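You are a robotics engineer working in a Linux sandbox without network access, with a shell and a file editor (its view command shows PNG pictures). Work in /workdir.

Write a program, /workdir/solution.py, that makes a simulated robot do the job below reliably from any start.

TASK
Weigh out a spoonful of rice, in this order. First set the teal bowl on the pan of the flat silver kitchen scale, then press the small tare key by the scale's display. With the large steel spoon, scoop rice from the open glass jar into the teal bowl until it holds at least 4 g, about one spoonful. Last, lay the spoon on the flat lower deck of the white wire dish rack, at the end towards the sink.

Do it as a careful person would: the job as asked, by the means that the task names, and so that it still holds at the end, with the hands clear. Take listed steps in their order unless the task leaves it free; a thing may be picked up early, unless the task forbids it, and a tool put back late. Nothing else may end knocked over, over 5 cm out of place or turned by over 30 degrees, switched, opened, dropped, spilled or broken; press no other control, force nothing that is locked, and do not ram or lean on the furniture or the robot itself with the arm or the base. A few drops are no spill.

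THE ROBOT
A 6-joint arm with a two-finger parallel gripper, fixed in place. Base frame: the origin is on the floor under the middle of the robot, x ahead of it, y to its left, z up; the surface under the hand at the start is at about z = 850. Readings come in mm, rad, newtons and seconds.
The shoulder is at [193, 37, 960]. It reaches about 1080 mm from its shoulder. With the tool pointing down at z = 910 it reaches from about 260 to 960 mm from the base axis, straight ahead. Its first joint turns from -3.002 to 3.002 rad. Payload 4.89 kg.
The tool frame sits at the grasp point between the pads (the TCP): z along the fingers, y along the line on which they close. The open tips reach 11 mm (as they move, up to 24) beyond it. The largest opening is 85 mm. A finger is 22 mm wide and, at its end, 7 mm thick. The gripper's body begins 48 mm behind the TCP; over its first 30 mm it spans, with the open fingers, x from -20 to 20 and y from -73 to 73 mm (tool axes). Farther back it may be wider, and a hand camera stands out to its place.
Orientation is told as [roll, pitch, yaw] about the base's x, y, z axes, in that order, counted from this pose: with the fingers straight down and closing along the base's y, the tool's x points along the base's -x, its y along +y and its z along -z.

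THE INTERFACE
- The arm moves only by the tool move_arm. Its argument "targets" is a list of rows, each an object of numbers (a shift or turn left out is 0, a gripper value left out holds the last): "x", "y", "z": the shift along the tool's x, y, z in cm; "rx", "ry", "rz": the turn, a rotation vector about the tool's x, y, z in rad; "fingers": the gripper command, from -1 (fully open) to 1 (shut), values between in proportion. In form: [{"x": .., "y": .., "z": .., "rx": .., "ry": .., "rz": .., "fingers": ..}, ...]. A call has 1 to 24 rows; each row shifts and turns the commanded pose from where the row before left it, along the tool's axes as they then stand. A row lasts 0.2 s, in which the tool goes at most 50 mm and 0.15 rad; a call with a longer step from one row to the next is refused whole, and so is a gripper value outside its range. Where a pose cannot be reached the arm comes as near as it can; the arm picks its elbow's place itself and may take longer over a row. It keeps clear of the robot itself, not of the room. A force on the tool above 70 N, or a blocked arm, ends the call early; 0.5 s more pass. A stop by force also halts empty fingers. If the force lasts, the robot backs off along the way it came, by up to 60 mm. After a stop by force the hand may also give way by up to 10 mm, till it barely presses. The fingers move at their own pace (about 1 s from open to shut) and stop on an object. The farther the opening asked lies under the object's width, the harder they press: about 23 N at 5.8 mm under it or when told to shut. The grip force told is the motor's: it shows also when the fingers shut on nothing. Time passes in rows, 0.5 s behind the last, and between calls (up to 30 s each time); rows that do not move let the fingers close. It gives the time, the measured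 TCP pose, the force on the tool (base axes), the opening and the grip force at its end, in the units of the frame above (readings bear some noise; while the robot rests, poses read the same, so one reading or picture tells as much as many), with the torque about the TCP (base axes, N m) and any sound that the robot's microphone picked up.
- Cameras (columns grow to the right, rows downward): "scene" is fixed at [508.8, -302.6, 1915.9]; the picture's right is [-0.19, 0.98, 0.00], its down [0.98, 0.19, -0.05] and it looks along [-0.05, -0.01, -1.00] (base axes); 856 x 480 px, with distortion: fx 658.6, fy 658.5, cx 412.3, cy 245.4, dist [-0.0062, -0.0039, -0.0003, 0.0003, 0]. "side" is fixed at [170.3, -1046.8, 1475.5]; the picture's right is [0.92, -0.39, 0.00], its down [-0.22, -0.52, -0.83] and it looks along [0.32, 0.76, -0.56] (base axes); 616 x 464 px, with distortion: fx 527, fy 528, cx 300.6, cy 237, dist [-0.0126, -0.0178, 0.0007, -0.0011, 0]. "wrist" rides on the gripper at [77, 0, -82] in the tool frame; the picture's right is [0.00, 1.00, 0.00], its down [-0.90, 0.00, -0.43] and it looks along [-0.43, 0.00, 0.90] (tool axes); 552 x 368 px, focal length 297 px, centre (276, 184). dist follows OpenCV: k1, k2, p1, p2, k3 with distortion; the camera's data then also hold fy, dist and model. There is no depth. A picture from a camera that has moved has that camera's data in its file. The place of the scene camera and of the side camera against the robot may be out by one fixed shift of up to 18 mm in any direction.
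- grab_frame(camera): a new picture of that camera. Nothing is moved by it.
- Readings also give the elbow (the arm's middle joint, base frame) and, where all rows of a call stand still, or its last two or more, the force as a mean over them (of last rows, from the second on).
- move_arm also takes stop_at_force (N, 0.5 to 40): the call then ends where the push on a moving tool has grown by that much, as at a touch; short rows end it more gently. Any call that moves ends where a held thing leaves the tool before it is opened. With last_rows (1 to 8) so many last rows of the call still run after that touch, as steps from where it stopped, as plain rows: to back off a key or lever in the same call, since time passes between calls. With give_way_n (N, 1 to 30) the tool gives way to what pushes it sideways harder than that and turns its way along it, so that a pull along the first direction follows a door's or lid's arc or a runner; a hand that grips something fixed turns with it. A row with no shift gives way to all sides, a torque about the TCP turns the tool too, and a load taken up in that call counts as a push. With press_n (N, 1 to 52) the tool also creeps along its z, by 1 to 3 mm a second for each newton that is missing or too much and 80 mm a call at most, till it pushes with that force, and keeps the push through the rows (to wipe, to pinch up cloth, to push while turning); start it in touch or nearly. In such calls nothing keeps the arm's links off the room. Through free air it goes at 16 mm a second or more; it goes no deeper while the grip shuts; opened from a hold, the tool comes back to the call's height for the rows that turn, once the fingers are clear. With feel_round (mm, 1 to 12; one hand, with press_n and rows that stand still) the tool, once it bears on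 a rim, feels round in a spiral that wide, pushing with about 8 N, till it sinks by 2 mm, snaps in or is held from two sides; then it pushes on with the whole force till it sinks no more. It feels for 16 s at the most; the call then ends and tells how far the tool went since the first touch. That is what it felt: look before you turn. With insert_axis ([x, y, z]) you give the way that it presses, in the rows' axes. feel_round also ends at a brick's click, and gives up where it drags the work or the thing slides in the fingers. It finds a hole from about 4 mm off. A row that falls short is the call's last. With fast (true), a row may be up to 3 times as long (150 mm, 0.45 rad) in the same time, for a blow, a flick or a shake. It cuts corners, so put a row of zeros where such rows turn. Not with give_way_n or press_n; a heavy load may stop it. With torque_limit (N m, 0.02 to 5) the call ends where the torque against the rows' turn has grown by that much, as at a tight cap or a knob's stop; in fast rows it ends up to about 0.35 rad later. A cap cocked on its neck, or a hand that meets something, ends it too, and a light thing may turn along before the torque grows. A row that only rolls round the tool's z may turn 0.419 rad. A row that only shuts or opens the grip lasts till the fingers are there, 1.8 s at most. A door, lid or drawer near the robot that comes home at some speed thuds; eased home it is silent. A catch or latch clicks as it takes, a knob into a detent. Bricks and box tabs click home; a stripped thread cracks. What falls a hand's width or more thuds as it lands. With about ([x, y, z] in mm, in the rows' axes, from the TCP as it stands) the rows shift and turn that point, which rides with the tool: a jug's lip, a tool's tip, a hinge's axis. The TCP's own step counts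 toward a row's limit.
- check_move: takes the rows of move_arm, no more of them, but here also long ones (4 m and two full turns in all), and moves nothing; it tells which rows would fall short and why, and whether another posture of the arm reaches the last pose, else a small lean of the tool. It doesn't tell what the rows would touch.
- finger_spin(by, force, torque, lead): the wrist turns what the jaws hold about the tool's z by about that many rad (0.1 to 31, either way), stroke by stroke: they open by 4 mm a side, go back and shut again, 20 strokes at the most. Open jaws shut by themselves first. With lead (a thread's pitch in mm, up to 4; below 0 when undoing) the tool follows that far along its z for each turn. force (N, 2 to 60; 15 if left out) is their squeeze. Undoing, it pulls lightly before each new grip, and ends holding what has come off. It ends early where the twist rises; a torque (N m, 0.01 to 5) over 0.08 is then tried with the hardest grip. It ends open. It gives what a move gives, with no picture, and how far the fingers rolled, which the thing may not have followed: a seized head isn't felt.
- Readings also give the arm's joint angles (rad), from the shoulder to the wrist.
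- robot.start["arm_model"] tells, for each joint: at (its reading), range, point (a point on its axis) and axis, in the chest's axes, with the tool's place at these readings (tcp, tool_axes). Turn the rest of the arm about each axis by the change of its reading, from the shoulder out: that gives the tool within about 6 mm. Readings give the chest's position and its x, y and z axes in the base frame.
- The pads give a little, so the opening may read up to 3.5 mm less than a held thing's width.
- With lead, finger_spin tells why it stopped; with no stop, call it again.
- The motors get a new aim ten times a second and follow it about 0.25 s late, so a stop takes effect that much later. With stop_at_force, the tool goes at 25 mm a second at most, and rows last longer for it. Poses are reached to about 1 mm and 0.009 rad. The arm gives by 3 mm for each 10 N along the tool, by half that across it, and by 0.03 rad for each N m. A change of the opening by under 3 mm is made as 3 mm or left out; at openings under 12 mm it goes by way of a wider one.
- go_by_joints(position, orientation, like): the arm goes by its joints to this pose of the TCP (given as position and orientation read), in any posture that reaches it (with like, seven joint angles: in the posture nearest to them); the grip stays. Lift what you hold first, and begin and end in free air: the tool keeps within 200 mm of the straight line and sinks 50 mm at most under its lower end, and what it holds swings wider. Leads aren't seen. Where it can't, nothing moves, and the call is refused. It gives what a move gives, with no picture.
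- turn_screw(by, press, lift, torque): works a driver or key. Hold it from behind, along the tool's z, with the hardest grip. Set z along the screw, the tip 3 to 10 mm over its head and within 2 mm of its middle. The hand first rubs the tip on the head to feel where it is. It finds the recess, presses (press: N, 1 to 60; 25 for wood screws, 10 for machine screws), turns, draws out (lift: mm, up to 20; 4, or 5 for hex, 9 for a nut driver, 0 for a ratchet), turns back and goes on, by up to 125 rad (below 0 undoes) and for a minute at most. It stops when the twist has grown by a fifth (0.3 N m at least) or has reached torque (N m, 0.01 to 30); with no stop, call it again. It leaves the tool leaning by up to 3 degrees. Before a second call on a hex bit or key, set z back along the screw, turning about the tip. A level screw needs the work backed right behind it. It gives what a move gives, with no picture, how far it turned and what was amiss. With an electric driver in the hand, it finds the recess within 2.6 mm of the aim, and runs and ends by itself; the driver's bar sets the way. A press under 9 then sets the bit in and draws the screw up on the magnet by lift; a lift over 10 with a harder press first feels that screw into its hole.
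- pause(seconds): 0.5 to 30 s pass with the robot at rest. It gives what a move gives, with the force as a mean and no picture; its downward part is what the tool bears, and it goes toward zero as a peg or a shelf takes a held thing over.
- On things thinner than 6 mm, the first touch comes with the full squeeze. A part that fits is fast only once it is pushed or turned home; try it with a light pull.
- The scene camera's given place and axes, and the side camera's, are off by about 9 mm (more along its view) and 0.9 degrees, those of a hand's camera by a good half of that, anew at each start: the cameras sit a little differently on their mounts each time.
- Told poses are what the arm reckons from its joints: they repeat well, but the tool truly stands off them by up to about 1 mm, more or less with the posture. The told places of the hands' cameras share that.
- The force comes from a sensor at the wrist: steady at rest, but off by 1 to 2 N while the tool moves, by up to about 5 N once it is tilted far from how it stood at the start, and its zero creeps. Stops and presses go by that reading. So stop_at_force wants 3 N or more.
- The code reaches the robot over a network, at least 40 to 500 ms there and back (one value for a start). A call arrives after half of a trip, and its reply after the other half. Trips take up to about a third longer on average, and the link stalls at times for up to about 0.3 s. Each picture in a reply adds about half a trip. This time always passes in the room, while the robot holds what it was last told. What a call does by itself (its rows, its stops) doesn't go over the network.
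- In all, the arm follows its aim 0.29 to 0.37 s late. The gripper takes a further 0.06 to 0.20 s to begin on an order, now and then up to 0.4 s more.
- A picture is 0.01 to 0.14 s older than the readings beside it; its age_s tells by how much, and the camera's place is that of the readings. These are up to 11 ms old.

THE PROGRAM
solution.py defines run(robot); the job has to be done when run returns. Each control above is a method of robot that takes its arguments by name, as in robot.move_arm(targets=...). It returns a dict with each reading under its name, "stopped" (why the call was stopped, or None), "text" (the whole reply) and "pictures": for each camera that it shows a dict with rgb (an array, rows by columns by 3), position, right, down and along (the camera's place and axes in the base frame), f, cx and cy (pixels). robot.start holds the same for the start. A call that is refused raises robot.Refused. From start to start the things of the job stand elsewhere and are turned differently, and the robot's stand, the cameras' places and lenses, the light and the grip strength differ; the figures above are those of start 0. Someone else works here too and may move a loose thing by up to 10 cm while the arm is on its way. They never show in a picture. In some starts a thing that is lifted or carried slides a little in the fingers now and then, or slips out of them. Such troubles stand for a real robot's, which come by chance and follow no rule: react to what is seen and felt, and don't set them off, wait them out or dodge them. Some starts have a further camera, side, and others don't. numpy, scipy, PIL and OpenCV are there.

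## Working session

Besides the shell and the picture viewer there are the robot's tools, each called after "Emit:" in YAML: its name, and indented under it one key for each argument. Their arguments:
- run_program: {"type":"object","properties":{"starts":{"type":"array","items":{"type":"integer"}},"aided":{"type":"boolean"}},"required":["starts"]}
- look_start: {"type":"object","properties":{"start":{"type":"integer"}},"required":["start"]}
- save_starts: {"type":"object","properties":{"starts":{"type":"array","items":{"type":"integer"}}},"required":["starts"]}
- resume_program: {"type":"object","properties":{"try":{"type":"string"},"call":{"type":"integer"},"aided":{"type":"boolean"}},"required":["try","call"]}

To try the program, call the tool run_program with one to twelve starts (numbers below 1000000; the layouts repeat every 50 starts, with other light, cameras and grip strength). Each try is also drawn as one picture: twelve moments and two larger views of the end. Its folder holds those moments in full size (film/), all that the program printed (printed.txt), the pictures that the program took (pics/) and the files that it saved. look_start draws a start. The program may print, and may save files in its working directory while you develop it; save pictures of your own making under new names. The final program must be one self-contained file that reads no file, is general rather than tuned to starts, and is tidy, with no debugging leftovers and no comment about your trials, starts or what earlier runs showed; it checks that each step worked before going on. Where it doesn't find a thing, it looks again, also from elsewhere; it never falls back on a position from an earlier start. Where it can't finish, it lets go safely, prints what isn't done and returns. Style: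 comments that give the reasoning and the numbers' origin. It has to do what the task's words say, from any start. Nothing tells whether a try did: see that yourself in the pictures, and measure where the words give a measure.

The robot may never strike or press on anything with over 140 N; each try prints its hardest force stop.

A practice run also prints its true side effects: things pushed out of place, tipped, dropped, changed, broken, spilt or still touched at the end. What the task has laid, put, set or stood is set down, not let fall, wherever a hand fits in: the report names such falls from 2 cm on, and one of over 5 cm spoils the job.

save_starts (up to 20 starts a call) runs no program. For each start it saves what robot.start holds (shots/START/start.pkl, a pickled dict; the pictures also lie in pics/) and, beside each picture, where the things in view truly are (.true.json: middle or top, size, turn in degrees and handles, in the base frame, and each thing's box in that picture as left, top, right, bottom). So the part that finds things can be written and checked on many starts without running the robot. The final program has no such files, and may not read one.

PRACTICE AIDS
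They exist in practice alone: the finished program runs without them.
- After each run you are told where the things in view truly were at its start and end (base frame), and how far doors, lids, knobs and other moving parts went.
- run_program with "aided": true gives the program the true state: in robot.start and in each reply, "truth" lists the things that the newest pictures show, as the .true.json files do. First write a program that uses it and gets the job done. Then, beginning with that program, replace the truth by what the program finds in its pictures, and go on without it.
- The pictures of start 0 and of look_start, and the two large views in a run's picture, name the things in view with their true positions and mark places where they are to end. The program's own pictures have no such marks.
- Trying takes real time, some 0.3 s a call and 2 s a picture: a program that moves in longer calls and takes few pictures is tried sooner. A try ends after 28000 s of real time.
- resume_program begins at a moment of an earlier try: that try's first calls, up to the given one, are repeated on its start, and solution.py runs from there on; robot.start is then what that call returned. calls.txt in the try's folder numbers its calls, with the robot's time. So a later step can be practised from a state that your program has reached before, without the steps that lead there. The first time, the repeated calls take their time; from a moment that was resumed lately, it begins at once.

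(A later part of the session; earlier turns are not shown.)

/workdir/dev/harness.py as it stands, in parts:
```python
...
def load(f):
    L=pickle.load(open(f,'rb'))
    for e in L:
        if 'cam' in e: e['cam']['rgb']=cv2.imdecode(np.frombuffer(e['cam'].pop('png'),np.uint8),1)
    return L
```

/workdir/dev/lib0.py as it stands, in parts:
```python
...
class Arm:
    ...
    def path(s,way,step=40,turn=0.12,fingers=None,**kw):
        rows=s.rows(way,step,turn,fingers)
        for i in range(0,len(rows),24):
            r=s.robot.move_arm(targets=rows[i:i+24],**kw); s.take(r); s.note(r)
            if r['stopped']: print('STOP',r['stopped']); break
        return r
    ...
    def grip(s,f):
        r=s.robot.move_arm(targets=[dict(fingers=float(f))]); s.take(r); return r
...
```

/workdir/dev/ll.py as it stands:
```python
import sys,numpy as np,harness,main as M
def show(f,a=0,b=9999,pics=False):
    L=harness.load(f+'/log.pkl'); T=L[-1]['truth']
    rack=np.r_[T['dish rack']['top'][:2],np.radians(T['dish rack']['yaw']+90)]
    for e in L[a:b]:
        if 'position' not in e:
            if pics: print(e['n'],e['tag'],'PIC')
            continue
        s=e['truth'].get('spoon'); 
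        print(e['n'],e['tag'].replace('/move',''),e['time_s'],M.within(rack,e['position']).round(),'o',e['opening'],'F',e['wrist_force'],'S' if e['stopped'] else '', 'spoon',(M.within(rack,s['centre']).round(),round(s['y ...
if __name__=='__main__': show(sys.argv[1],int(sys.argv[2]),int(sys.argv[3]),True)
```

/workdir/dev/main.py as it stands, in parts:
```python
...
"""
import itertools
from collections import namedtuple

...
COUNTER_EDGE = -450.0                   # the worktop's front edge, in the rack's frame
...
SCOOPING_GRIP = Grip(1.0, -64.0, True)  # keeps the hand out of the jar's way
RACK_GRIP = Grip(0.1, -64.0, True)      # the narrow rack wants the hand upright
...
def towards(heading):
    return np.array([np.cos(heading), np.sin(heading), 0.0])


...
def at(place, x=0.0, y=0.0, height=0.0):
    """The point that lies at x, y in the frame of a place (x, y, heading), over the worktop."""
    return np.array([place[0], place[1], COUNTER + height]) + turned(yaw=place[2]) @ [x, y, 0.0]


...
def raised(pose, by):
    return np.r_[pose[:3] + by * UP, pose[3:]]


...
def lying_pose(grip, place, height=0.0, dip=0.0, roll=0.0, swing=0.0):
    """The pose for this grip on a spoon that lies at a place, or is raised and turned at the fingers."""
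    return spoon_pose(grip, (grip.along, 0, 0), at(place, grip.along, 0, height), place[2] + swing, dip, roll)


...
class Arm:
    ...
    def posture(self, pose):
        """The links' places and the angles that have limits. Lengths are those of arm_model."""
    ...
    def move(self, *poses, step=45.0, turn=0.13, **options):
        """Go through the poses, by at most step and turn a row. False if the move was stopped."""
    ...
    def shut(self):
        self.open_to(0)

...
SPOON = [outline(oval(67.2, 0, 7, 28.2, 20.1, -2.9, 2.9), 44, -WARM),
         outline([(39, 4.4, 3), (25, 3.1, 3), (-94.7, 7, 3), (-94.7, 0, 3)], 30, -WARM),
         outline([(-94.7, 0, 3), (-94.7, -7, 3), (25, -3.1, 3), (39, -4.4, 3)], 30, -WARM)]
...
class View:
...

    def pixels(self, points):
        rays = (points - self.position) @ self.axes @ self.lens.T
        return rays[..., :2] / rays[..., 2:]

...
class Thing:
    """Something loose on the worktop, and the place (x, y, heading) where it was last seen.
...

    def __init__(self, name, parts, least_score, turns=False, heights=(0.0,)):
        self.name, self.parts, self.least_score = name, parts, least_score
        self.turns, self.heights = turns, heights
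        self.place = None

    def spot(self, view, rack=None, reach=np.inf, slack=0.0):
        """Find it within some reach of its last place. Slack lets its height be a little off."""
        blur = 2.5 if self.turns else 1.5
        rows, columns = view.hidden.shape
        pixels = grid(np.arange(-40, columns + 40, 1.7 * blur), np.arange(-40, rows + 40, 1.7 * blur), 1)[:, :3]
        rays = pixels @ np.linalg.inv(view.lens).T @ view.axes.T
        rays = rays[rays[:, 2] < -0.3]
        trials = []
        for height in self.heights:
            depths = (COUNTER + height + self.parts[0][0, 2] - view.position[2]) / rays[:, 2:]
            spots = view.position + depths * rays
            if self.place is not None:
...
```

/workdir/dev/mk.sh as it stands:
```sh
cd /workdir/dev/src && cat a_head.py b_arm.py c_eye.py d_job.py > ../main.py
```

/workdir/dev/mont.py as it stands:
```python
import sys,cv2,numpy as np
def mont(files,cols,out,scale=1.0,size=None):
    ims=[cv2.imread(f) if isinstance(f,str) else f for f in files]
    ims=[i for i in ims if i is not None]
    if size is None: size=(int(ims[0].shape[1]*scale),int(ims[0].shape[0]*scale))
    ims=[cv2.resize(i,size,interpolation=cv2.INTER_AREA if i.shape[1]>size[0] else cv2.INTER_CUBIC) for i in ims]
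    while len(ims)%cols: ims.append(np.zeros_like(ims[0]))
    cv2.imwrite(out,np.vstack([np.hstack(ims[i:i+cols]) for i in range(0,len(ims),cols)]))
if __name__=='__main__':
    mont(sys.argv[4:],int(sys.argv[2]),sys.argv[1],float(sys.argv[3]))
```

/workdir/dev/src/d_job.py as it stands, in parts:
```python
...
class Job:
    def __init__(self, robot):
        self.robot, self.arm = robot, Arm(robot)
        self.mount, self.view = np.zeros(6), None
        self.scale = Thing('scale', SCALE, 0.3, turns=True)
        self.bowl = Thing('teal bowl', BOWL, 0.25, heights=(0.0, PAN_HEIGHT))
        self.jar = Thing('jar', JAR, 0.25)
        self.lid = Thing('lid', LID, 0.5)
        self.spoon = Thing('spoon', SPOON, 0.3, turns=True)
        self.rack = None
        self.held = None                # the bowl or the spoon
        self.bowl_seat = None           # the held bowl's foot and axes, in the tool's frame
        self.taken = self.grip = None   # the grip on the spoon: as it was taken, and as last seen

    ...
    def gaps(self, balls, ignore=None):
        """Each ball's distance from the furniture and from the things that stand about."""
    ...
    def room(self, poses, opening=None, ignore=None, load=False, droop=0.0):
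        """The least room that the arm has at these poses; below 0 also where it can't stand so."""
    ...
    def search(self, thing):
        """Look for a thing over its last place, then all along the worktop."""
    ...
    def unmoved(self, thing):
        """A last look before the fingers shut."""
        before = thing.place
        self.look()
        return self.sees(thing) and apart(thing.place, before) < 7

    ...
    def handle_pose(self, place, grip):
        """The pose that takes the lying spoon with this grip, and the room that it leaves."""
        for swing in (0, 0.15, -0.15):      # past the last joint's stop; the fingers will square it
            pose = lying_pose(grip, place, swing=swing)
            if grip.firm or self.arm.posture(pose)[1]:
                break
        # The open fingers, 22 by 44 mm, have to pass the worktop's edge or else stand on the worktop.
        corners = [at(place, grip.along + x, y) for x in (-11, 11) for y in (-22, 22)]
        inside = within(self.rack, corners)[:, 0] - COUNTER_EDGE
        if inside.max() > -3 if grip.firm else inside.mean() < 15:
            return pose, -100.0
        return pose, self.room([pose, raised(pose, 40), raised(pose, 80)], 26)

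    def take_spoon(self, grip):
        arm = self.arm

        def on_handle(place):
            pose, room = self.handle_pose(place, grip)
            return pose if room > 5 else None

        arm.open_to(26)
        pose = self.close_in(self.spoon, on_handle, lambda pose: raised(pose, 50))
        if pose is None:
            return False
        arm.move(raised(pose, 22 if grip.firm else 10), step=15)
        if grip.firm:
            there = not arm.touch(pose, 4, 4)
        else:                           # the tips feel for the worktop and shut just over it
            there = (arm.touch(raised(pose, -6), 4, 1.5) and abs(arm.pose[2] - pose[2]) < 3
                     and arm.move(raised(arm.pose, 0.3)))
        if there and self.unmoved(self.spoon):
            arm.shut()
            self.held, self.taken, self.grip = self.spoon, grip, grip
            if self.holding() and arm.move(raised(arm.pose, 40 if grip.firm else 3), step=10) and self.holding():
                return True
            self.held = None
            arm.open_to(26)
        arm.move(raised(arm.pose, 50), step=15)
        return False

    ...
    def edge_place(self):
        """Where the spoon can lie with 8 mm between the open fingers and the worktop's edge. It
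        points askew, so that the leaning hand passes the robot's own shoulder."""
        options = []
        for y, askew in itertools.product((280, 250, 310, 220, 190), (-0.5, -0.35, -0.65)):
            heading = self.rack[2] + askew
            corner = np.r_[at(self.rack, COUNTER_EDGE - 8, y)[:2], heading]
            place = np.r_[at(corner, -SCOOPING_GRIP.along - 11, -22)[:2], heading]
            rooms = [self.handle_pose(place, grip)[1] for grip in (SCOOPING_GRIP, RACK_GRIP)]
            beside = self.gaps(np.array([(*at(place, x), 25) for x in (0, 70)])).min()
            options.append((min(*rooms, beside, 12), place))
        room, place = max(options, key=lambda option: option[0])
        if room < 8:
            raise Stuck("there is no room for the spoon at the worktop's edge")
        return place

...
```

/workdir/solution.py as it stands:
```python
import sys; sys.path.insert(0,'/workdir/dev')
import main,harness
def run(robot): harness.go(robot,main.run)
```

View /workdir/dev/m1.png

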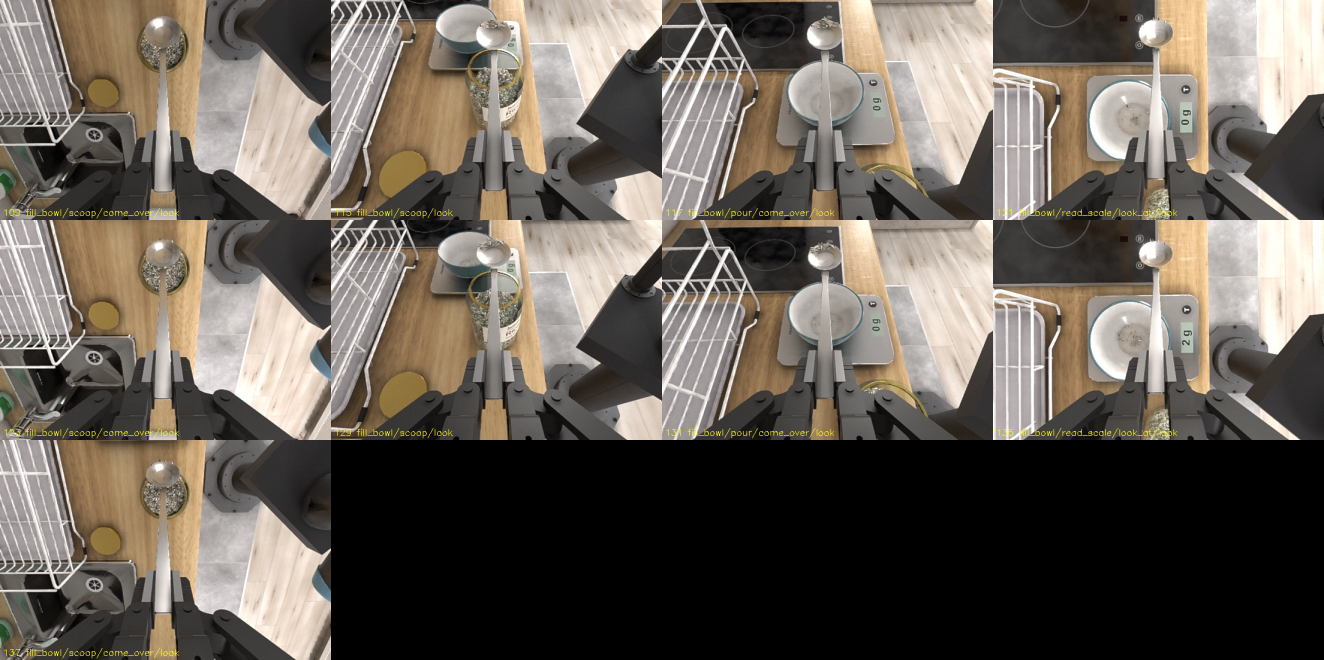

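```bash
cd /workdir/dev && python3 - <<'E'
def sub(p,*pairs):
    s=open(p).read()
    for a,b in pairs:
        assert s.count(a)==1,a
        s=s.replace(a,b)
    open(p,'w').write(s)
open('edit.py','w').write('''def sub(p,*pairs):
    s=open(p).read()
    for a,b in pairs:
        assert s.count(a)==1,(s.count(a),a)
        s=s.replace(a,b)
    open(p,'w').write(s)
''')
sub('src/a_head.py',("import itertools\n","import copy\nimport itertools\n"))
sub('src/c_eye.py',
("""    def pixels(self, points):""","""    def without_floor(self, rack):
        \"\"\"The same picture with all beyond the worktop's edge hidden.\"\"\"
        inwards = np.cross(at(rack, COUNTER_EDGE) - self.position, towards(rack[2] + np.pi / 2))
        a, b, c = inwards @ self.axes @ np.linalg.inv(self.lens)
        rows, columns = np.indices(self.hidden.shape)
        view = copy.copy(self)
        view.hidden, view.blurred = self.hidden | (a * columns + b * rows + c < 0), {}
        return view

    def pixels(self, points):"""),
("""    def __init__(self, name, parts, least_score, turns=False, heights=(0.0,)):
        self.name, self.parts, self.least_score = name, parts, least_score
        self.turns, self.heights = turns, heights
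""","""    def __init__(self, name, parts, least_score, turns=False, juts=False, heights=(0.0,)):
        self.name, self.parts, self.least_score = name, parts, least_score
        self.turns, self.juts, self.heights = turns, juts, heights
"""),
("""        blur = 2.5 if self.turns else 1.5
""","""        if self.juts:                   # over the worktop's edge, steel hardly shows against the grey tiles
            view = view.without_floor(rack)
        blur = 2.5 if self.turns else 1.5
"""))
sub('src/d_job.py',
("Thing('spoon', SPOON, 0.3, turns=True)","Thing('spoon', SPOON, 0.3, turns=True, juts=True)"),
("""        \"\"\"The pose that takes the lying spoon with this grip, and the room that it leaves.\"\"\"
        for swing in (0, 0.15, -0.15):      # past the last joint's stop; the fingers will square it
            pose = lying_pose(grip, place, swing=swing)
            if grip.firm or self.arm.posture(pose)[1]:
                break
""","""        \"\"\"The pose that brings the fingers round the lying spoon for this grip, and the room that it
        leaves. For any firm grip the hand comes leaning, since only then it sees the whole spoon.\"\"\"
        if grip.firm:
            poses = [lying_pose(SCOOPING_GRIP, place), lying_pose(RACK_GRIP, place)]
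        else:                           # a little askew where that keeps the last joint off its stop
            poses = [max((lying_pose(grip, place, swing=swing) for swing in (0, 0.15, -0.15)),
                         key=lambda pose: self.arm.posture(pose)[1])]
"""),
("""            return pose, -100.0
        return pose, self.room([pose, raised(pose, 40), raised(pose, 80)], 26)
""","""            return poses[0], -100.0
        return poses[0], self.room([raised(pose, height) for pose in poses for height in (0, 40, 80)], 26)
"""),
("""        if there and self.unmoved(self.spoon):
            arm.shut()
""","""        if there and self.unmoved(self.spoon):
            if grip.firm:
                arm.move(lying_pose(grip, self.spoon.place), turn=0.1)
            arm.shut()
"""),
("""            rooms = [self.handle_pose(place, grip)[1] for grip in (SCOOPING_GRIP, RACK_GRIP)]
            beside = self.gaps(np.array([(*at(place, x), 25) for x in (0, 70)])).min()
            options.append((min(*rooms, beside, 12), place))
""","""            beside = self.gaps(np.array([(*at(place, x), 25) for x in (0, 70)])).min()
            options.append((min(self.handle_pose(place, SCOOPING_GRIP)[1], beside, 12), place))
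"""))
E
sh mk.sh; python3 fake.py "[0]" "range(4)"
cat > wrap_rack.py <<'E'
import sys; sys.path.insert(0,'/workdir/dev')
import main,harness
def run(robot):
    for n in ('set_bowl','tare','fill_bowl'): setattr(main.Job,n,lambda s:None)
    main.Job.tare=lambda s:s.search(s.bowl)
    harness.go(robot,main.run)
E
cp wrap_rack.py ../solution.py
```

```text
0 0 None Done. 330 (-3, 'trial/run/tare/touch') {'miss scale': 1, 'miss spoon': 1, 'miss jar': 1, 'take': 3}
1 0 None Done. 351 (-3, 'trial/run/tare/touch') {'miss scale': 1, 'miss spoon': 1, 'take': 4}
2 0 None Done. 323 (-3, 'trial/run/tare/touch') {'miss scale': 2, 'miss spoon': 1, 'take': 3}
3 0 None Done. 332 (-3, 'trial/run/tare/touch') {'miss scale': 1, 'miss spoon': 1, 'miss jar': 1, 'take': 3}
```

Emit:
run_program:
  starts: [0,1,2,3,5,6,7,10,11,12,13,14]
  aided: true

```text
start 0: the program ran to its end; ended at 90 s after 52 calls; force stops 0; side effects: none; picture: runs/024_start0/film.png
truly, at the start (base frame, mm): bowl middle [608.0, -102.0, 880.0], turned -50.0 degrees; kitchen scale pan top [317.0, -572.0, 868.0], turned -129.0 degrees; kitchen scale tare button middle [202.0, -549.0, 869.0], slid to -0.0 (shut 0.0, open 2.0); spoon middle [417.0, -266.0, 853.0], turned 67.0 degrees; rice jar middle [458.0, -431.0, 924.0], turned 37.0 degrees; dish rack top [703.0, -566.0, 901.0], turned -129.0 degrees; kitchen scale middle [303.0, -561.0, 859.0], turned -129.0 degrees
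truly, at the end (base frame, mm): bowl middle [608.0, -102.0, 880.0], turned -50.0 degrees; kitchen scale pan top [317.0, -572.0, 868.0], turned -129.0 degrees; kitchen scale tare button middle [202.0, -549.0, 869.0], slid to -0.0 (shut 0.0, open 2.0); spoon middle [697.0, -561.0, 905.0], turned -94.0 degrees; rice jar middle [458.0, -431.0, 924.0], turned 37.0 degrees; dish rack top [703.0, -566.0, 901.0], turned -129.0 degrees; lid middle [584.0, -390.0, 858.0], turned 141.0 degrees; dish rack middle [663.0, -663.0, 988.0], turned -129.0 degrees; cutlery cup middle [799.0, -629.0, 948.0], turned -129.0 degrees; drip tray middle [663.0, -663.0, 869.0], turned -129.0 degrees; kitchen scale middle [303.0, -561.0, 859.0], turned -129.0 degrees
truly, parts that move: kitchen scale tare button slides from 0 (shut) to 2 (open) mm: -0 at the start, -0 to -0 on the way, -0 at the end; hob power key slides from 0 (shut) to 2 (open) mm: -0 at the start, -0 to -0 on the way, -0 at the end; back ring key slides from 0 (shut) to 2 (open) mm: -0 at the start, -0 to -0 on the way, -0 at the end; front ring key slides from 0 (shut) to 2 (open) mm: -0 at the start, -0 to -0 on the way, -0 at the end; left sink cupboard door turns from 0 (shut) to 88 (open) degrees: 0 at the start, 0 to 0 on the way, 0 at the end; tap spout turns from -28 (shut) to 28 (open) degrees: 0 at the start, 0 to 0 on the way, 0 at the end; kitchen tap turns from 0 (shut) to 28 (open) degrees: -0 at the start, -0 to -0 on the way, -0 at the end
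Done.
calls 53 pics 18 t None real 230

start 1: the program ran to its end; ended at 95 s after 53 calls; force stops 0; side effects: none; picture: runs/024_start1/film.png
truly, at the start (base frame, mm): bowl middle [646.0, -97.0, 880.0], turned 64.0 degrees; kitchen scale pan top [228.0, -562.0, 868.0], turned -138.0 degrees; kitchen scale tare button middle [117.0, -522.0, 869.0], slid to -0.0 (shut 0.0, open 2.0); spoon middle [450.0, -267.0, 853.0], turned -173.0 degrees; rice jar middle [417.0, -466.0, 924.0], turned -44.0 degrees; dish rack top [610.0, -612.0, 901.0], turned -138.0 degrees; kitchen scale middle [216.0, -548.0, 859.0], turned -138.0 degrees; hob power key middle [111.0, -653.0, 856.0], slid to -0.0 (shut 0.0, open 2.0); back ring key middle [70.0, -690.0, 856.0], slid to -0.0 (shut 0.0, open 2.0); front ring key middle [29.0, -727.0, 856.0], slid to -0.0 (shut 0.0, open 2.0)
truly, at the end (base frame, mm): bowl middle [646.0, -97.0, 880.0], turned 64.0 degrees; kitchen scale pan top [228.0, -562.0, 868.0], turned -138.0 degrees; kitchen scale tare button middle [117.0, -522.0, 869.0], slid to -0.0 (shut 0.0, open 2.0); spoon middle [604.0, -605.0, 905.0], turned -103.0 degrees; rice jar middle [417.0, -466.0, 924.0], turned -44.0 degrees; dish rack top [610.0, -612.0, 901.0], turned -138.0 degrees; lid middle [519.0, -421.0, 858.0], turned 132.0 degrees; dish rack middle [556.0, -702.0, 988.0], turned -138.0 degrees; cutlery cup middle [696.0, -689.0, 948.0], turned -138.0 degrees; drip tray middle [556.0, -702.0, 869.0], turned -138.0 degrees; kitchen scale middle [216.0, -548.0, 859.0], turned -138.0 degrees
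truly, parts that move: kitchen scale tare button slides from 0 (shut) to 2 (open) mm: -0 at the start, -0 to -0 on the way, -0 at the end; hob power key slides from 0 (shut) to 2 (open) mm: -0 at the start, -0 to -0 on the way, -0 at the end; back ring key slides from 0 (shut) to 2 (open) mm: -0 at the start, -0 to -0 on the way, -0 at the end; front ring key slides from 0 (shut) to 2 (open) mm: -0 at the start, -0 to -0 on the way, -0 at the end; hob minus key slides from 0 (shut) to 2 (open) mm: -0 at the start, -0 to -0 on the way, -0 at the end; left sink cupboard door turns from 0 (shut) to 88 (open) degrees: 0 at the start, 0 to 0 on the way, 0 at the end; tap spout turns from -28 (shut) to 28 (open) degrees: 0 at the start, 0 to 0 on the way, 0 at the end; kitchen tap turns from 0 (shut) to 28 (open) degrees: -0 at the start, -0 to -0 on the way, -0 at the end
Done.
calls 54 pics 18 t None real 224

start 2: the program ran to its end; ended at 108 s after 55 calls; force stops 0; side effects: none; picture: runs/024_start2/film.png
truly, at the start (base frame, mm): bowl middle [642.0, -41.0, 880.0], turned -151.0 degrees; kitchen scale pan top [311.0, -533.0, 868.0], turned -130.0 degrees; kitchen scale tare button middle [196.0, -508.0, 869.0], slid to -0.0 (shut 0.0, open 2.0); spoon middle [475.0, -230.0, 853.0], turned 168.0 degrees; rice jar middle [460.0, -456.0, 924.0], turned -38.0 degrees; dish rack top [697.0, -535.0, 901.0], turned -130.0 degrees; lid middle [582.0, -356.0, 858.0], turned 140.0 degrees
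truly, at the end (base frame, mm): bowl middle [629.0, -97.0, 880.0], turned -152.0 degrees; kitchen scale pan top [311.0, -533.0, 868.0], turned -130.0 degrees; kitchen scale tare button middle [196.0, -508.0, 869.0], slid to -0.0 (shut 0.0, open 2.0); spoon middle [693.0, -530.0, 905.0], turned -95.0 degrees; rice jar middle [460.0, -456.0, 924.0], turned -38.0 degrees; dish rack top [697.0, -535.0, 901.0], turned -130.0 degrees; lid middle [582.0, -356.0, 858.0], turned 140.0 degrees; dish rack middle [655.0, -631.0, 988.0], turned -130.0 degrees; cutlery cup middle [792.0, -600.0, 948.0], turned -130.0 degrees; drip tray middle [655.0, -631.0, 869.0], turned -130.0 degrees; kitchen scale middle [297.0, -521.0, 859.0], turned -130.0 degrees
truly, parts that move: kitchen scale tare button slides from 0 (shut) to 2 (open) mm: -0 at the start, -0 to -0 on the way, -0 at the end; hob power key slides from 0 (shut) to 2 (open) mm: -0 at the start, -0 to -0 on the way, -0 at the end; back ring key slides from 0 (shut) to 2 (open) mm: -0 at the start, -0 to -0 on the way, -0 at the end; front ring key slides from 0 (shut) to 2 (open) mm: -0 at the start, -0 to -0 on the way, -0 at the end; hob minus key slides from 0 (shut) to 2 (open) mm: -0 at the start, -0 to -0 on the way, -0 at the end; left sink cupboard door turns from 0 (shut) to 88 (open) degrees: 0 at the start, 0 to 0 on the way, 0 at the end; tap spout turns from -28 (shut) to 28 (open) degrees: 0 at the start, 0 to 0 on the way, 0 at the end; kitchen tap turns from 0 (shut) to 28 (open) degrees: -0 at the start, -0 to -0 on the way, -0 at the end
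Done.
calls 56 pics 19 t None real 304

start 3: the program ran to its end; ended at 96 s after 53 calls; force stops 0; side effects: none; picture: runs/024_start3/film.png
truly, at the start (base frame, mm): bowl middle [730.0, -63.0, 880.0], turned 76.0 degrees; kitchen scale pan top [340.0, -555.0, 868.0], turned -131.0 degrees; kitchen scale tare button middle [226.0, -528.0, 869.0], slid to -0.0 (shut 0.0, open 2.0); spoon middle [487.0, -260.0, 853.0], turned 39.0 degrees; rice jar middle [508.0, -422.0, 924.0], turned 46.0 degrees; dish rack top [726.0, -564.0, 901.0], turned -131.0 degrees; kitchen scale middle [327.0, -544.0, 859.0], turned -131.0 degrees; hob power key middle [233.0, -659.0, 856.0], slid to -0.0 (shut 0.0, open 2.0); back ring key middle [197.0, -700.0, 856.0], slid to -0.0 (shut 0.0, open 2.0)
truly, at the end (base frame, mm): bowl middle [730.0, -63.0, 880.0], turned 76.0 degrees; kitchen scale pan top [340.0, -555.0, 868.0], turned -131.0 degrees; kitchen scale tare button middle [226.0, -528.0, 869.0], slid to -0.0 (shut 0.0, open 2.0); spoon middle [720.0, -556.0, 905.0], turned -97.0 degrees; rice jar middle [508.0, -422.0, 924.0], turned 46.0 degrees; dish rack top [725.0, -565.0, 901.0], turned -131.0 degrees; lid middle [614.0, -384.0, 858.0], turned 139.0 degrees; dish rack middle [682.0, -660.0, 988.0], turned -131.0 degrees; cutlery cup middle [820.0, -632.0, 948.0], turned -131.0 degrees; drip tray middle [682.0, -660.0, 869.0], turned -131.0 degrees; kitchen scale middle [327.0, -544.0, 859.0], turned -131.0 degrees
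truly, parts that move: kitchen scale tare button slides from 0 (shut) to 2 (open) mm: -0 at the start, -0 to -0 on the way, -0 at the end; hob power key slides from 0 (shut) to 2 (open) mm: -0 at the start, -0 to -0 on the way, -0 at the end; back ring key slides from 0 (shut) to 2 (open) mm: -0 at the start, -0 to -0 on the way, -0 at the end; front ring key slides from 0 (shut) to 2 (open) mm: -0 at the start, -0 to -0 on the way, -0 at the end; hob minus key slides from 0 (shut) to 2 (open) mm: -0 at the start, -0 to -0 on the way, -0 at the end; right sink cupboard door turns from 0 (shut) to 100 (open) degrees: 0 at the start, 0 to 0 on the way, 0 at the end; left sink cupboard door turns from 0 (shut) to 88 (open) degrees: 0 at the start, 0 to 0 on the way, 0 at the end; tap spout turns from -28 (shut) to 28 (open) degrees: 0 at the start, 0 to 0 on the way, 0 at the end
Done.
calls 54 pics 18 t None real 250

start 5: the program ran to its end; ended at 93 s after 54 calls; force stops 0; side effects: none; picture: runs/024_start5/film.png
truly, at the start (base frame, mm): bowl middle [704.0, -119.0, 880.0], turned -123.0 degrees; kitchen scale pan top [264.0, -576.0, 868.0], turned -140.0 degrees; kitchen scale tare button middle [155.0, -532.0, 869.0], slid to -0.0 (shut 0.0, open 2.0); spoon middle [477.0, -270.0, 853.0], turned -140.0 degrees; rice jar middle [440.0, -485.0, 924.0], turned -162.0 degrees; dish rack top [643.0, -643.0, 901.0], turned -140.0 degrees; lid middle [560.0, -448.0, 858.0], turned 130.0 degrees
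truly, at the end (base frame, mm): bowl middle [704.0, -119.0, 880.0], turned -123.0 degrees; kitchen scale pan top [264.0, -576.0, 868.0], turned -140.0 degrees; kitchen scale tare button middle [155.0, -532.0, 869.0], slid to -0.0 (shut 0.0, open 2.0); spoon middle [641.0, -637.0, 905.0], turned -105.0 degrees; rice jar middle [440.0, -485.0, 924.0], turned -162.0 degrees; dish rack top [644.0, -645.0, 901.0], turned -140.0 degrees; lid middle [560.0, -448.0, 858.0], turned 130.0 degrees; dish rack middle [587.0, -733.0, 988.0], turned -140.0 degrees; cutlery cup middle [727.0, -726.0, 948.0], turned -140.0 degrees; drip tray middle [587.0, -733.0, 869.0], turned -140.0 degrees; kitchen scale middle [252.0, -562.0, 859.0], turned -140.0 degrees
truly, parts that move: kitchen scale tare button slides from 0 (shut) to 2 (open) mm: -0 at the start, -0 to -0 on the way, -0 at the end; hob power key slides from 0 (shut) to 2 (open) mm: -0 at the start, -0 to -0 on the way, -0 at the end; back ring key slides from 0 (shut) to 2 (open) mm: -0 at the start, -0 to -0 on the way, -0 at the end; front ring key slides from 0 (shut) to 2 (open) mm: -0 at the start, -0 to -0 on the way, -0 at the end; hob minus key slides from 0 (shut) to 2 (open) mm: -0 at the start, -0 to -0 on the way, -0 at the end; left sink cupboard door turns from 0 (shut) to 88 (open) degrees: 0 at the start, 0 to 0 on the way, 0 at the end; tap spout turns from -28 (shut) to 28 (open) degrees: 0 at the start, 0 to 0 on the way, 0 at the end; kitchen tap turns from 0 (shut) to 28 (open) degrees: -0 at the start, -0 to -0 on the way, -0 at the end
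Done.
calls 55 pics 19 t None real 231

start 6: the program ran to its end; ended at 96 s after 54 calls; force stops 0; side effects: none; picture: runs/024_start6/film.png
truly, at the start (base frame, mm): bowl middle [643.0, -82.0, 880.0], turned 7.0 degrees; kitchen scale pan top [346.0, -569.0, 868.0], turned -129.0 degrees; kitchen scale tare button middle [230.0, -547.0, 869.0], slid to -0.0 (shut 0.0, open 2.0); spoon middle [465.0, -272.0, 853.0], turned 61.0 degrees; rice jar middle [503.0, -473.0, 924.0], turned -16.0 degrees; dish rack top [731.0, -559.0, 901.0], turned -129.0 degrees; lid middle [611.0, -384.0, 858.0], turned 141.0 degrees
truly, at the end (base frame, mm): bowl middle [643.0, -82.0, 880.0], turned 7.0 degrees; kitchen scale pan top [346.0, -569.0, 868.0], turned -129.0 degrees; kitchen scale tare button middle [230.0, -547.0, 869.0], slid to -0.0 (shut 0.0, open 2.0); spoon middle [725.0, -554.0, 905.0], turned -94.0 degrees; rice jar middle [503.0, -473.0, 924.0], turned -16.0 degrees; dish rack top [731.0, -559.0, 901.0], turned -129.0 degrees; lid middle [611.0, -384.0, 858.0], turned 141.0 degrees; dish rack middle [692.0, -656.0, 988.0], turned -129.0 degrees; cutlery cup middle [828.0, -622.0, 948.0], turned -129.0 degrees; drip tray middle [692.0, -656.0, 869.0], turned -129.0 degrees; kitchen scale middle [332.0, -558.0, 859.0], turned -129.0 degrees
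truly, parts that move: kitchen scale tare button slides from 0 (shut) to 2 (open) mm: -0 at the start, -0 to -0 on the way, -0 at the end; hob power key slides from 0 (shut) to 2 (open) mm: -0 at the start, -0 to -0 on the way, -0 at the end; back ring key slides from 0 (shut) to 2 (open) mm: -0 at the start, -0 to -0 on the way, -0 at the end; front ring key slides from 0 (shut) to 2 (open) mm: -0 at the start, -0 to -0 on the way, -0 at the end; hob minus key slides from 0 (shut) to 2 (open) mm: -0 at the start, -0 to -0 on the way, -0 at the end; right sink cupboard door turns from 0 (shut) to 100 (open) degrees: 0 at the start, 0 to 0 on the way, 0 at the end; left sink cupboard door turns from 0 (shut) to 88 (open) degrees: 0 at the start, 0 to 0 on the way, 0 at the end; tap spout turns from -28 (shut) to 28 (open) degrees: 0 at the start, 0 to 0 on the way, 0 at the end
Done.
calls 55 pics 19 t None real 235

start 7: the program ran to its end; ended at 94 s after 53 calls; force stops 0; side effects: none; picture: runs/024_start7/film.png
truly, at the start (base frame, mm): bowl middle [690.0, -95.0, 880.0], turned 149.0 degrees; kitchen scale pan top [296.0, -519.0, 868.0], turned -134.0 degrees; kitchen scale tare button middle [183.0, -487.0, 869.0], slid to -0.0 (shut 0.0, open 2.0); spoon middle [421.0, -248.0, 853.0], turned 65.0 degrees; rice jar middle [451.0, -445.0, 924.0], turned 14.0 degrees; dish rack top [681.0, -545.0, 901.0], turned -134.0 degrees; kitchen scale middle [283.0, -507.0, 859.0], turned -134.0 degrees; hob power key middle [185.0, -618.0, 856.0], slid to -0.0 (shut 0.0, open 2.0); back ring key middle [147.0, -657.0, 856.0], slid to -0.0 (shut 0.0, open 2.0); front ring key middle [109.0, -697.0, 856.0], slid to -0.0 (shut 0.0,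 open 2.0)
truly, at the end (base frame, mm): bowl middle [690.0, -95.0, 880.0], turned 149.0 degrees; kitchen scale pan top [296.0, -519.0, 868.0], turned -134.0 degrees; kitchen scale tare button middle [183.0, -487.0, 869.0], slid to -0.0 (shut 0.0, open 2.0); spoon middle [681.0, -537.0, 905.0], turned -99.0 degrees; rice jar middle [451.0, -445.0, 924.0], turned 14.0 degrees; dish rack top [682.0, -546.0, 901.0], turned -134.0 degrees; lid middle [577.0, -359.0, 858.0], turned 136.0 degrees; dish rack middle [635.0, -639.0, 988.0], turned -134.0 degrees; cutlery cup middle [774.0, -617.0, 948.0], turned -134.0 degrees; drip tray middle [635.0, -639.0, 869.0], turned -134.0 degrees; kitchen scale middle [283.0, -507.0, 859.0], turned -134.0 degrees
truly, parts that move: kitchen scale tare button slides from 0 (shut) to 2 (open) mm: -0 at the start, -0 to -0 on the way, -0 at the end; hob power key slides from 0 (shut) to 2 (open) mm: -0 at the start, -0 to -0 on the way, -0 at the end; back ring key slides from 0 (shut) to 2 (open) mm: -0 at the start, -0 to -0 on the way, -0 at the end; front ring key slides from 0 (shut) to 2 (open) mm: -0 at the start, -0 to -0 on the way, -0 at the end; hob minus key slides from 0 (shut) to 2 (open) mm: -0 at the start, -0 to -0 on the way, -0 at the end; right sink cupboard door turns from 0 (shut) to 100 (open) degrees: 0 at the start, 0 to 0 on the way, 0 at the end; left sink cupboard door turns from 0 (shut) to 88 (open) degrees: 0 at the start, 0 to 0 on the way, 0 at the end; tap spout turns from -28 (shut) to 28 (open) degrees: 0 at the start, 0 to 0 on the way, 0 at the end
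Done.
calls 54 pics 18 t None real 233

start 10: the program ran to its end; ended at 114 s after 52 calls; force stops 0; side effects: none; picture: runs/024_start10/film.png
truly, at the start (base frame, mm): bowl middle [673.0, -70.0, 880.0], turned -102.0 degrees; kitchen scale pan top [344.0, -517.0, 868.0], turned -129.0 degrees; kitchen scale tare button middle [228.0, -495.0, 869.0], slid to -0.0 (shut 0.0, open 2.0); spoon middle [492.0, -175.0, 853.0], turned -129.0 degrees; rice jar middle [390.0, -346.0, 924.0], turned -78.0 degrees; dish rack top [729.0, -508.0, 901.0], turned -129.0 degrees; lid middle [609.0, -333.0, 858.0], turned 141.0 degrees
truly, at the end (base frame, mm): bowl middle [673.0, -70.0, 880.0], turned -102.0 degrees; kitchen scale pan top [344.0, -517.0, 868.0], turned -129.0 degrees; kitchen scale tare button middle [228.0, -495.0, 869.0], slid to -0.0 (shut 0.0, open 2.0); spoon middle [722.0, -500.0, 905.0], turned -94.0 degrees; rice jar middle [390.0, -346.0, 924.0], turned -78.0 degrees; dish rack top [729.0, -508.0, 901.0], turned -129.0 degrees; lid middle [609.0, -333.0, 858.0], turned 141.0 degrees; dish rack middle [690.0, -605.0, 988.0], turned -129.0 degrees; cutlery cup middle [826.0, -570.0, 948.0], turned -129.0 degrees; drip tray middle [690.0, -605.0, 869.0], turned -129.0 degrees; kitchen scale middle [330.0, -506.0, 859.0], turned -129.0 degrees
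truly, parts that move: kitchen scale tare button slides from 0 (shut) to 2 (open) mm: -0 at the start, -0 to -0 on the way, -0 at the end; hob power key slides from 0 (shut) to 2 (open) mm: -0 at the start, -0 to -0 on the way, -0 at the end; back ring key slides from 0 (shut) to 2 (open) mm: -0 at the start, -0 to -0 on the way, -0 at the end; front ring key slides from 0 (shut) to 2 (open) mm: -0 at the start, -0 to -0 on the way, -0 at the end; hob minus key slides from 0 (shut) to 2 (open) mm: -0 at the start, -0 to -0 on the way, -0 at the end; left sink cupboard door turns from 0 (shut) to 88 (open) degrees: 0 at the start, 0 to 0 on the way, 0 at the end; tap spout turns from -28 (shut) to 28 (open) degrees: 0 at the start, 0 to 0 on the way, 0 at the end; kitchen tap turns from 0 (shut) to 28 (open) degrees: -0 at the start, -0 to -0 on the way, -0 at the end
Done.
calls 53 pics 18 t None real 259

start 11: the program ran to its end; ended at 93 s after 52 calls; force stops 0; side effects: none; picture: runs/024_start11/film.png
truly, at the start (base frame, mm): bowl middle [629.0, -83.0, 880.0], turned 40.0 degrees; kitchen scale pan top [268.0, -528.0, 868.0], turned -130.0 degrees; kitchen scale tare button middle [153.0, -503.0, 869.0], slid to -0.0 (shut 0.0, open 2.0); spoon middle [399.0, -163.0, 853.0], turned -126.0 degrees; rice jar middle [395.0, -406.0, 924.0], turned -122.0 degrees; dish rack top [653.0, -526.0, 901.0], turned -130.0 degrees; kitchen scale middle [254.0, -516.0, 859.0], turned -130.0 degrees; hob power key middle [164.0, -634.0, 856.0], slid to -0.0 (shut 0.0, open 2.0); back ring key middle [129.0, -676.0, 856.0], slid to -0.0 (shut 0.0, open 2.0); lid middle [537.0, -348.0, 858.0], turned 140.0 degrees
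truly, at the end (base frame, mm): bowl middle [629.0, -83.0, 880.0], turned 40.0 degrees; kitchen scale pan top [268.0, -528.0, 868.0], turned -130.0 degrees; kitchen scale tare button middle [153.0, -503.0, 869.0], slid to -0.0 (shut 0.0, open 2.0); spoon middle [648.0, -519.0, 905.0], turned -95.0 degrees; rice jar middle [395.0, -406.0, 924.0], turned -122.0 degrees; dish rack top [653.0, -526.0, 901.0], turned -130.0 degrees; lid middle [537.0, -348.0, 858.0], turned 140.0 degrees; dish rack middle [612.0, -622.0, 988.0], turned -130.0 degrees; cutlery cup middle [749.0, -590.0, 948.0], turned -130.0 degrees; drip tray middle [612.0, -622.0, 869.0], turned -130.0 degrees; kitchen scale middle [254.0, -516.0, 859.0], turned -130.0 degrees
truly, parts that move: kitchen scale tare button slides from 0 (shut) to 2 (open) mm: -0 at the start, -0 to -0 on the way, -0 at the end; hob power key slides from 0 (shut) to 2 (open) mm: -0 at the start, -0 to -0 on the way, -0 at the end; back ring key slides from 0 (shut) to 2 (open) mm: -0 at the start, -0 to -0 on the way, -0 at the end; front ring key slides from 0 (shut) to 2 (open) mm: -0 at the start, -0 to -0 on the way, -0 at the end; hob minus key slides from 0 (shut) to 2 (open) mm: -0 at the start, -0 to -0 on the way, -0 at the end; left sink cupboard door turns from 0 (shut) to 88 (open) degrees: 0 at the start, 0 to 0 on the way, 0 at the end; tap spout turns from -28 (shut) to 28 (open) degrees: 0 at the start, 0 to 0 on the way, 0 at the end; kitchen tap turns from 0 (shut) to 28 (open) degrees: -0 at the start, -0 to -0 on the way, -0 at the end
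Done.
calls 53 pics 18 t None real 222

start 12: the program ran to its end; ended at 87 s after 52 calls; force stops 0; side effects: none; picture: runs/024_start12/film.png
truly, at the start (base frame, mm): bowl middle [685.0, -96.0, 880.0], turned -106.0 degrees; kitchen scale pan top [273.0, -543.0, 868.0], turned -138.0 degrees; kitchen scale tare button middle [163.0, -503.0, 869.0], slid to -0.0 (shut 0.0, open 2.0); spoon middle [455.0, -248.0, 853.0], turned -140.0 degrees; rice jar middle [466.0, -451.0, 924.0], turned 51.0 degrees; dish rack top [655.0, -594.0, 901.0], turned -138.0 degrees; hob power key middle [156.0, -634.0, 856.0], slid to -0.0 (shut 0.0, open 2.0); kitchen scale middle [261.0, -529.0, 859.0], turned -138.0 degrees; back ring key middle [115.0, -671.0, 856.0], slid to -0.0 (shut 0.0, open 2.0); front ring key middle [75.0, -708.0, 856.0], slid to -0.0 (shut 0.0, open 2.0); hob minus key middle [34.0, -745.0, 856.0], slid to -0.0 (shut 0.0, open 2.0); hob plus key middle [-7.0, -782.0, 856.0], slid to -0.0 (shut 0.0, open 2.0)
truly, at the end (base frame, mm): bowl middle [685.0, -96.0, 880.0], turned -106.0 degrees; kitchen scale pan top [273.0, -543.0, 868.0], turned -138.0 degrees; kitchen scale tare button middle [163.0, -503.0, 869.0], slid to -0.0 (shut 0.0, open 2.0); spoon middle [651.0, -587.0, 905.0], turned -103.0 degrees; rice jar middle [466.0, -451.0, 924.0], turned 51.0 degrees; dish rack top [656.0, -594.0, 901.0], turned -138.0 degrees; lid middle [564.0, -402.0, 858.0], turned 132.0 degrees; dish rack middle [603.0, -684.0, 988.0], turned -138.0 degrees; cutlery cup middle [743.0, -671.0, 948.0], turned -138.0 degrees; drip tray middle [603.0, -684.0, 869.0], turned -138.0 degrees; kitchen scale middle [261.0, -529.0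, 859.0], turned -138.0 degrees
truly, parts that move: kitchen scale tare button slides from 0 (shut) to 2 (open) mm: -0 at the start, -0 to -0 on the way, -0 at the end; hob power key slides from 0 (shut) to 2 (open) mm: -0 at the start, -0 to -0 on the way, -0 at the end; back ring key slides from 0 (shut) to 2 (open) mm: -0 at the start, -0 to -0 on the way, -0 at the end; front ring key slides from 0 (shut) to 2 (open) mm: -0 at the start, -0 to -0 on the way, -0 at the end; hob minus key slides from 0 (shut) to 2 (open) mm: -0 at the start, -0 to -0 on the way, -0 at the end; hob plus key slides from 0 (shut) to 2 (open) mm: -0 at the start, -0 to -0 on the way, -0 at the end; left sink cupboard door turns from 0 (shut) to 88 (open) degrees: 0 at the start, 0 to 0 on the way, 0 at the end; tap spout turns from -28 (shut) to 28 (open) degrees: 0 at the start, 0 to 0 on the way, 0 at the end
Done.
calls 53 pics 18 t None real 214

start 13: the program ran to its end; ended at 101 s after 57 calls; force stops 0; side effects: none; picture: runs/024_start13/film.png
truly, at the start (base frame, mm): bowl middle [682.0, -259.0, 880.0], turned -150.0 degrees; kitchen scale pan top [216.0, -629.0, 868.0], turned -141.0 degrees; kitchen scale tare button middle [107.0, -583.0, 869.0], slid to -0.0 (shut 0.0, open 2.0); spoon middle [400.0, -368.0, 853.0], turned -57.0 degrees; rice jar middle [337.0, -523.0, 924.0], turned -126.0 degrees; dish rack top [594.0, -701.0, 901.0], turned -141.0 degrees; lid middle [514.0, -504.0, 858.0], turned 129.0 degrees
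truly, at the end (base frame, mm): bowl middle [682.0, -259.0, 880.0], turned -150.0 degrees; kitchen scale pan top [216.0, -629.0, 868.0], turned -141.0 degrees; kitchen scale tare button middle [107.0, -583.0, 869.0], slid to -0.0 (shut 0.0, open 2.0); spoon middle [588.0, -695.0, 905.0], turned -107.0 degrees; rice jar middle [337.0, -523.0, 924.0], turned -126.0 degrees; dish rack top [594.0, -701.0, 901.0], turned -141.0 degrees; lid middle [514.0, -504.0, 858.0], turned 129.0 degrees; dish rack middle [536.0, -787.0, 988.0], turned -141.0 degrees; cutlery cup middle [676.0, -783.0, 948.0], turned -141.0 degrees; drip tray middle [536.0, -787.0, 869.0], turned -141.0 degrees; kitchen scale middle [204.0, -615.0, 859.0], turned -141.0 degrees
truly, parts that move: kitchen scale tare button slides from 0 (shut) to 2 (open) mm: -0 at the start, -0 to -0 on the way, -0 at the end; hob power key slides from 0 (shut) to 2 (open) mm: -0 at the start, -0 to -0 on the way, -0 at the end; back ring key slides from 0 (shut) to 2 (open) mm: -0 at the start, -0 to -0 on the way, -0 at the end; front ring key slides from 0 (shut) to 2 (open) mm: -0 at the start, -0 to -0 on the way, -0 at the end; hob minus key slides from 0 (shut) to 2 (open) mm: -0 at the start, -0 to -0 on the way, -0 at the end; left sink cupboard door turns from 0 (shut) to 88 (open) degrees: 0 at the start, 0 to 0 on the way, 0 at the end; tap spout turns from -28 (shut) to 28 (open) degrees: 0 at the start, 0 to 0 on the way, 0 at the end; kitchen tap turns from 0 (shut) to 28 (open) degrees: -0 at the start, -0 to -0 on the way, -0 at the end
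Done.
calls 58 pics 19 t None real 242

start 14: the program ran to its end; ended at 94 s after 55 calls; force stops 0; side effects: none; picture: runs/024_start14/film.png
truly, at the start (base frame, mm): bowl middle [662.0, -29.0, 880.0], turned 11.0 degrees; kitchen scale pan top [315.0, -500.0, 868.0], turned -131.0 degrees; kitchen scale tare button middle [201.0, -474.0, 869.0], slid to -0.0 (shut 0.0, open 2.0); spoon middle [477.0, -220.0, 853.0], turned 133.0 degrees; rice jar middle [449.0, -407.0, 924.0], turned 143.0 degrees; dish rack top [701.0, -505.0, 901.0], turned -131.0 degrees
truly, at the end (base frame, mm): bowl middle [662.0, -29.0, 880.0], turned 11.0 degrees; kitchen scale pan top [315.0, -500.0, 868.0], turned -131.0 degrees; kitchen scale tare button middle [201.0, -474.0, 869.0], slid to -0.0 (shut 0.0, open 2.0); spoon middle [698.0, -499.0, 905.0], turned -95.0 degrees; rice jar middle [449.0, -407.0, 924.0], turned 143.0 degrees; dish rack top [701.0, -506.0, 901.0], turned -131.0 degrees; lid middle [587.0, -325.0, 858.0], turned 139.0 degrees; dish rack middle [659.0, -602.0, 988.0], turned -131.0 degrees; cutlery cup middle [796.0, -572.0, 948.0], turned -131.0 degrees; drip tray middle [659.0, -602.0, 869.0], turned -131.0 degrees; kitchen scale middle [302.0, -488.0, 859.0], turned -131.0 degrees
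truly, parts that move: kitchen scale tare button slides from 0 (shut) to 2 (open) mm: -0 at the start, -0 to -0 on the way, -0 at the end; hob power key slides from 0 (shut) to 2 (open) mm: -0 at the start, -0 to -0 on the way, -0 at the end; back ring key slides from 0 (shut) to 2 (open) mm: -0 at the start, -0 to -0 on the way, -0 at the end; front ring key slides from 0 (shut) to 2 (open) mm: -0 at the start, -0 to -0 on the way, -0 at the end; hob minus key slides from 0 (shut) to 2 (open) mm: -0 at the start, -0 to -0 on the way, -0 at the end; left sink cupboard door turns from 0 (shut) to 88 (open) degrees: 0 at the start, 0 to 0 on the way, 0 at the end; tap spout turns from -28 (shut) to 28 (open) degrees: 0 at the start, 0 to 0 on the way, 0 at the end; kitchen tap turns from 0 (shut) to 28 (open) degrees: -0 at the start, -0 to -0 on the way, -0 at the end
Done.
calls 56 pics 19 t None real 233
```

```bash
cd /workdir/dev && cat > t_rackpics.py <<'E'
import harness,cv2
from mont import mont
ims=[]
for s in (0,2,5):
    L=harness.load(f'../runs/024_start{s}/log.pkl'); P=[e for e in L if 'cam' in e][-3:]
    ims+=[e['cam']['rgb'][:,:,::-1].copy() for e in P]
mont(ims,3,'m1.png',0.85)
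E
python3 t_rackpics.py; python3 ll.py ../runs/024_start5 44 56 | cut -c1-200
```

```text
44 rack_spoon/lay_spoon/travel 74.5 [-50.  52. 240.] o 12.0 F [-0.7, 0.3, 0.0]  spoon (array([-12.,   2., 221.]), -55, 13)
45 rack_spoon/lay_spoon/travel 75.5 [-50.  52. 232.] o 12.0 F [-0.5, 0.6, -0.6]  spoon (array([-11.,   1., 213.]), -55, 13)
46 rack_spoon/lay_spoon/touch 81.0 [-50.  51. 114.] o 12.0 F [-0.6, 0.2, -0.4]  spoon (array([-11.,   0.,  95.]), -55, 13)
47 rack_spoon/lay_spoon/touch 83.1 [-50.  51.  88.] o 12.0 F [-0.2, -0.6, -1.0]  spoon (array([-11.,   1.,  69.]), -55, 13)
48 rack_spoon/lay_spoon/release_spoon/open_to 84.3 [-50.  52.  87.] o 23.6 F [-0.7, -0.2, 0.4]  spoon (array([-10.,   4.,  55.]), -55, 0)
49 rack_spoon/lay_spoon/release_spoon 85.8 [-50.  50. 140.] o 23.6 F [-0.6, 0.1, 0.1]  spoon (array([-8.,  3., 55.]), -55, 0)
50 rack_spoon/look PIC
51 rack_spoon 87.7 [-50.  50. 230.] o 23.6 F [-1.0, 0.3, -0.8]  spoon (array([-8.,  3., 55.]), -55, 0)
52 rack_spoon/look PIC
53 rack_spoon/look_at/travel 92.5 [-171.    1.  307.] o 23.6 F [-0.2, 0.2, -0.8]  spoon (array([-8.,  3., 55.]), -55, 0)
54 rack_spoon/look_at/look PIC
```

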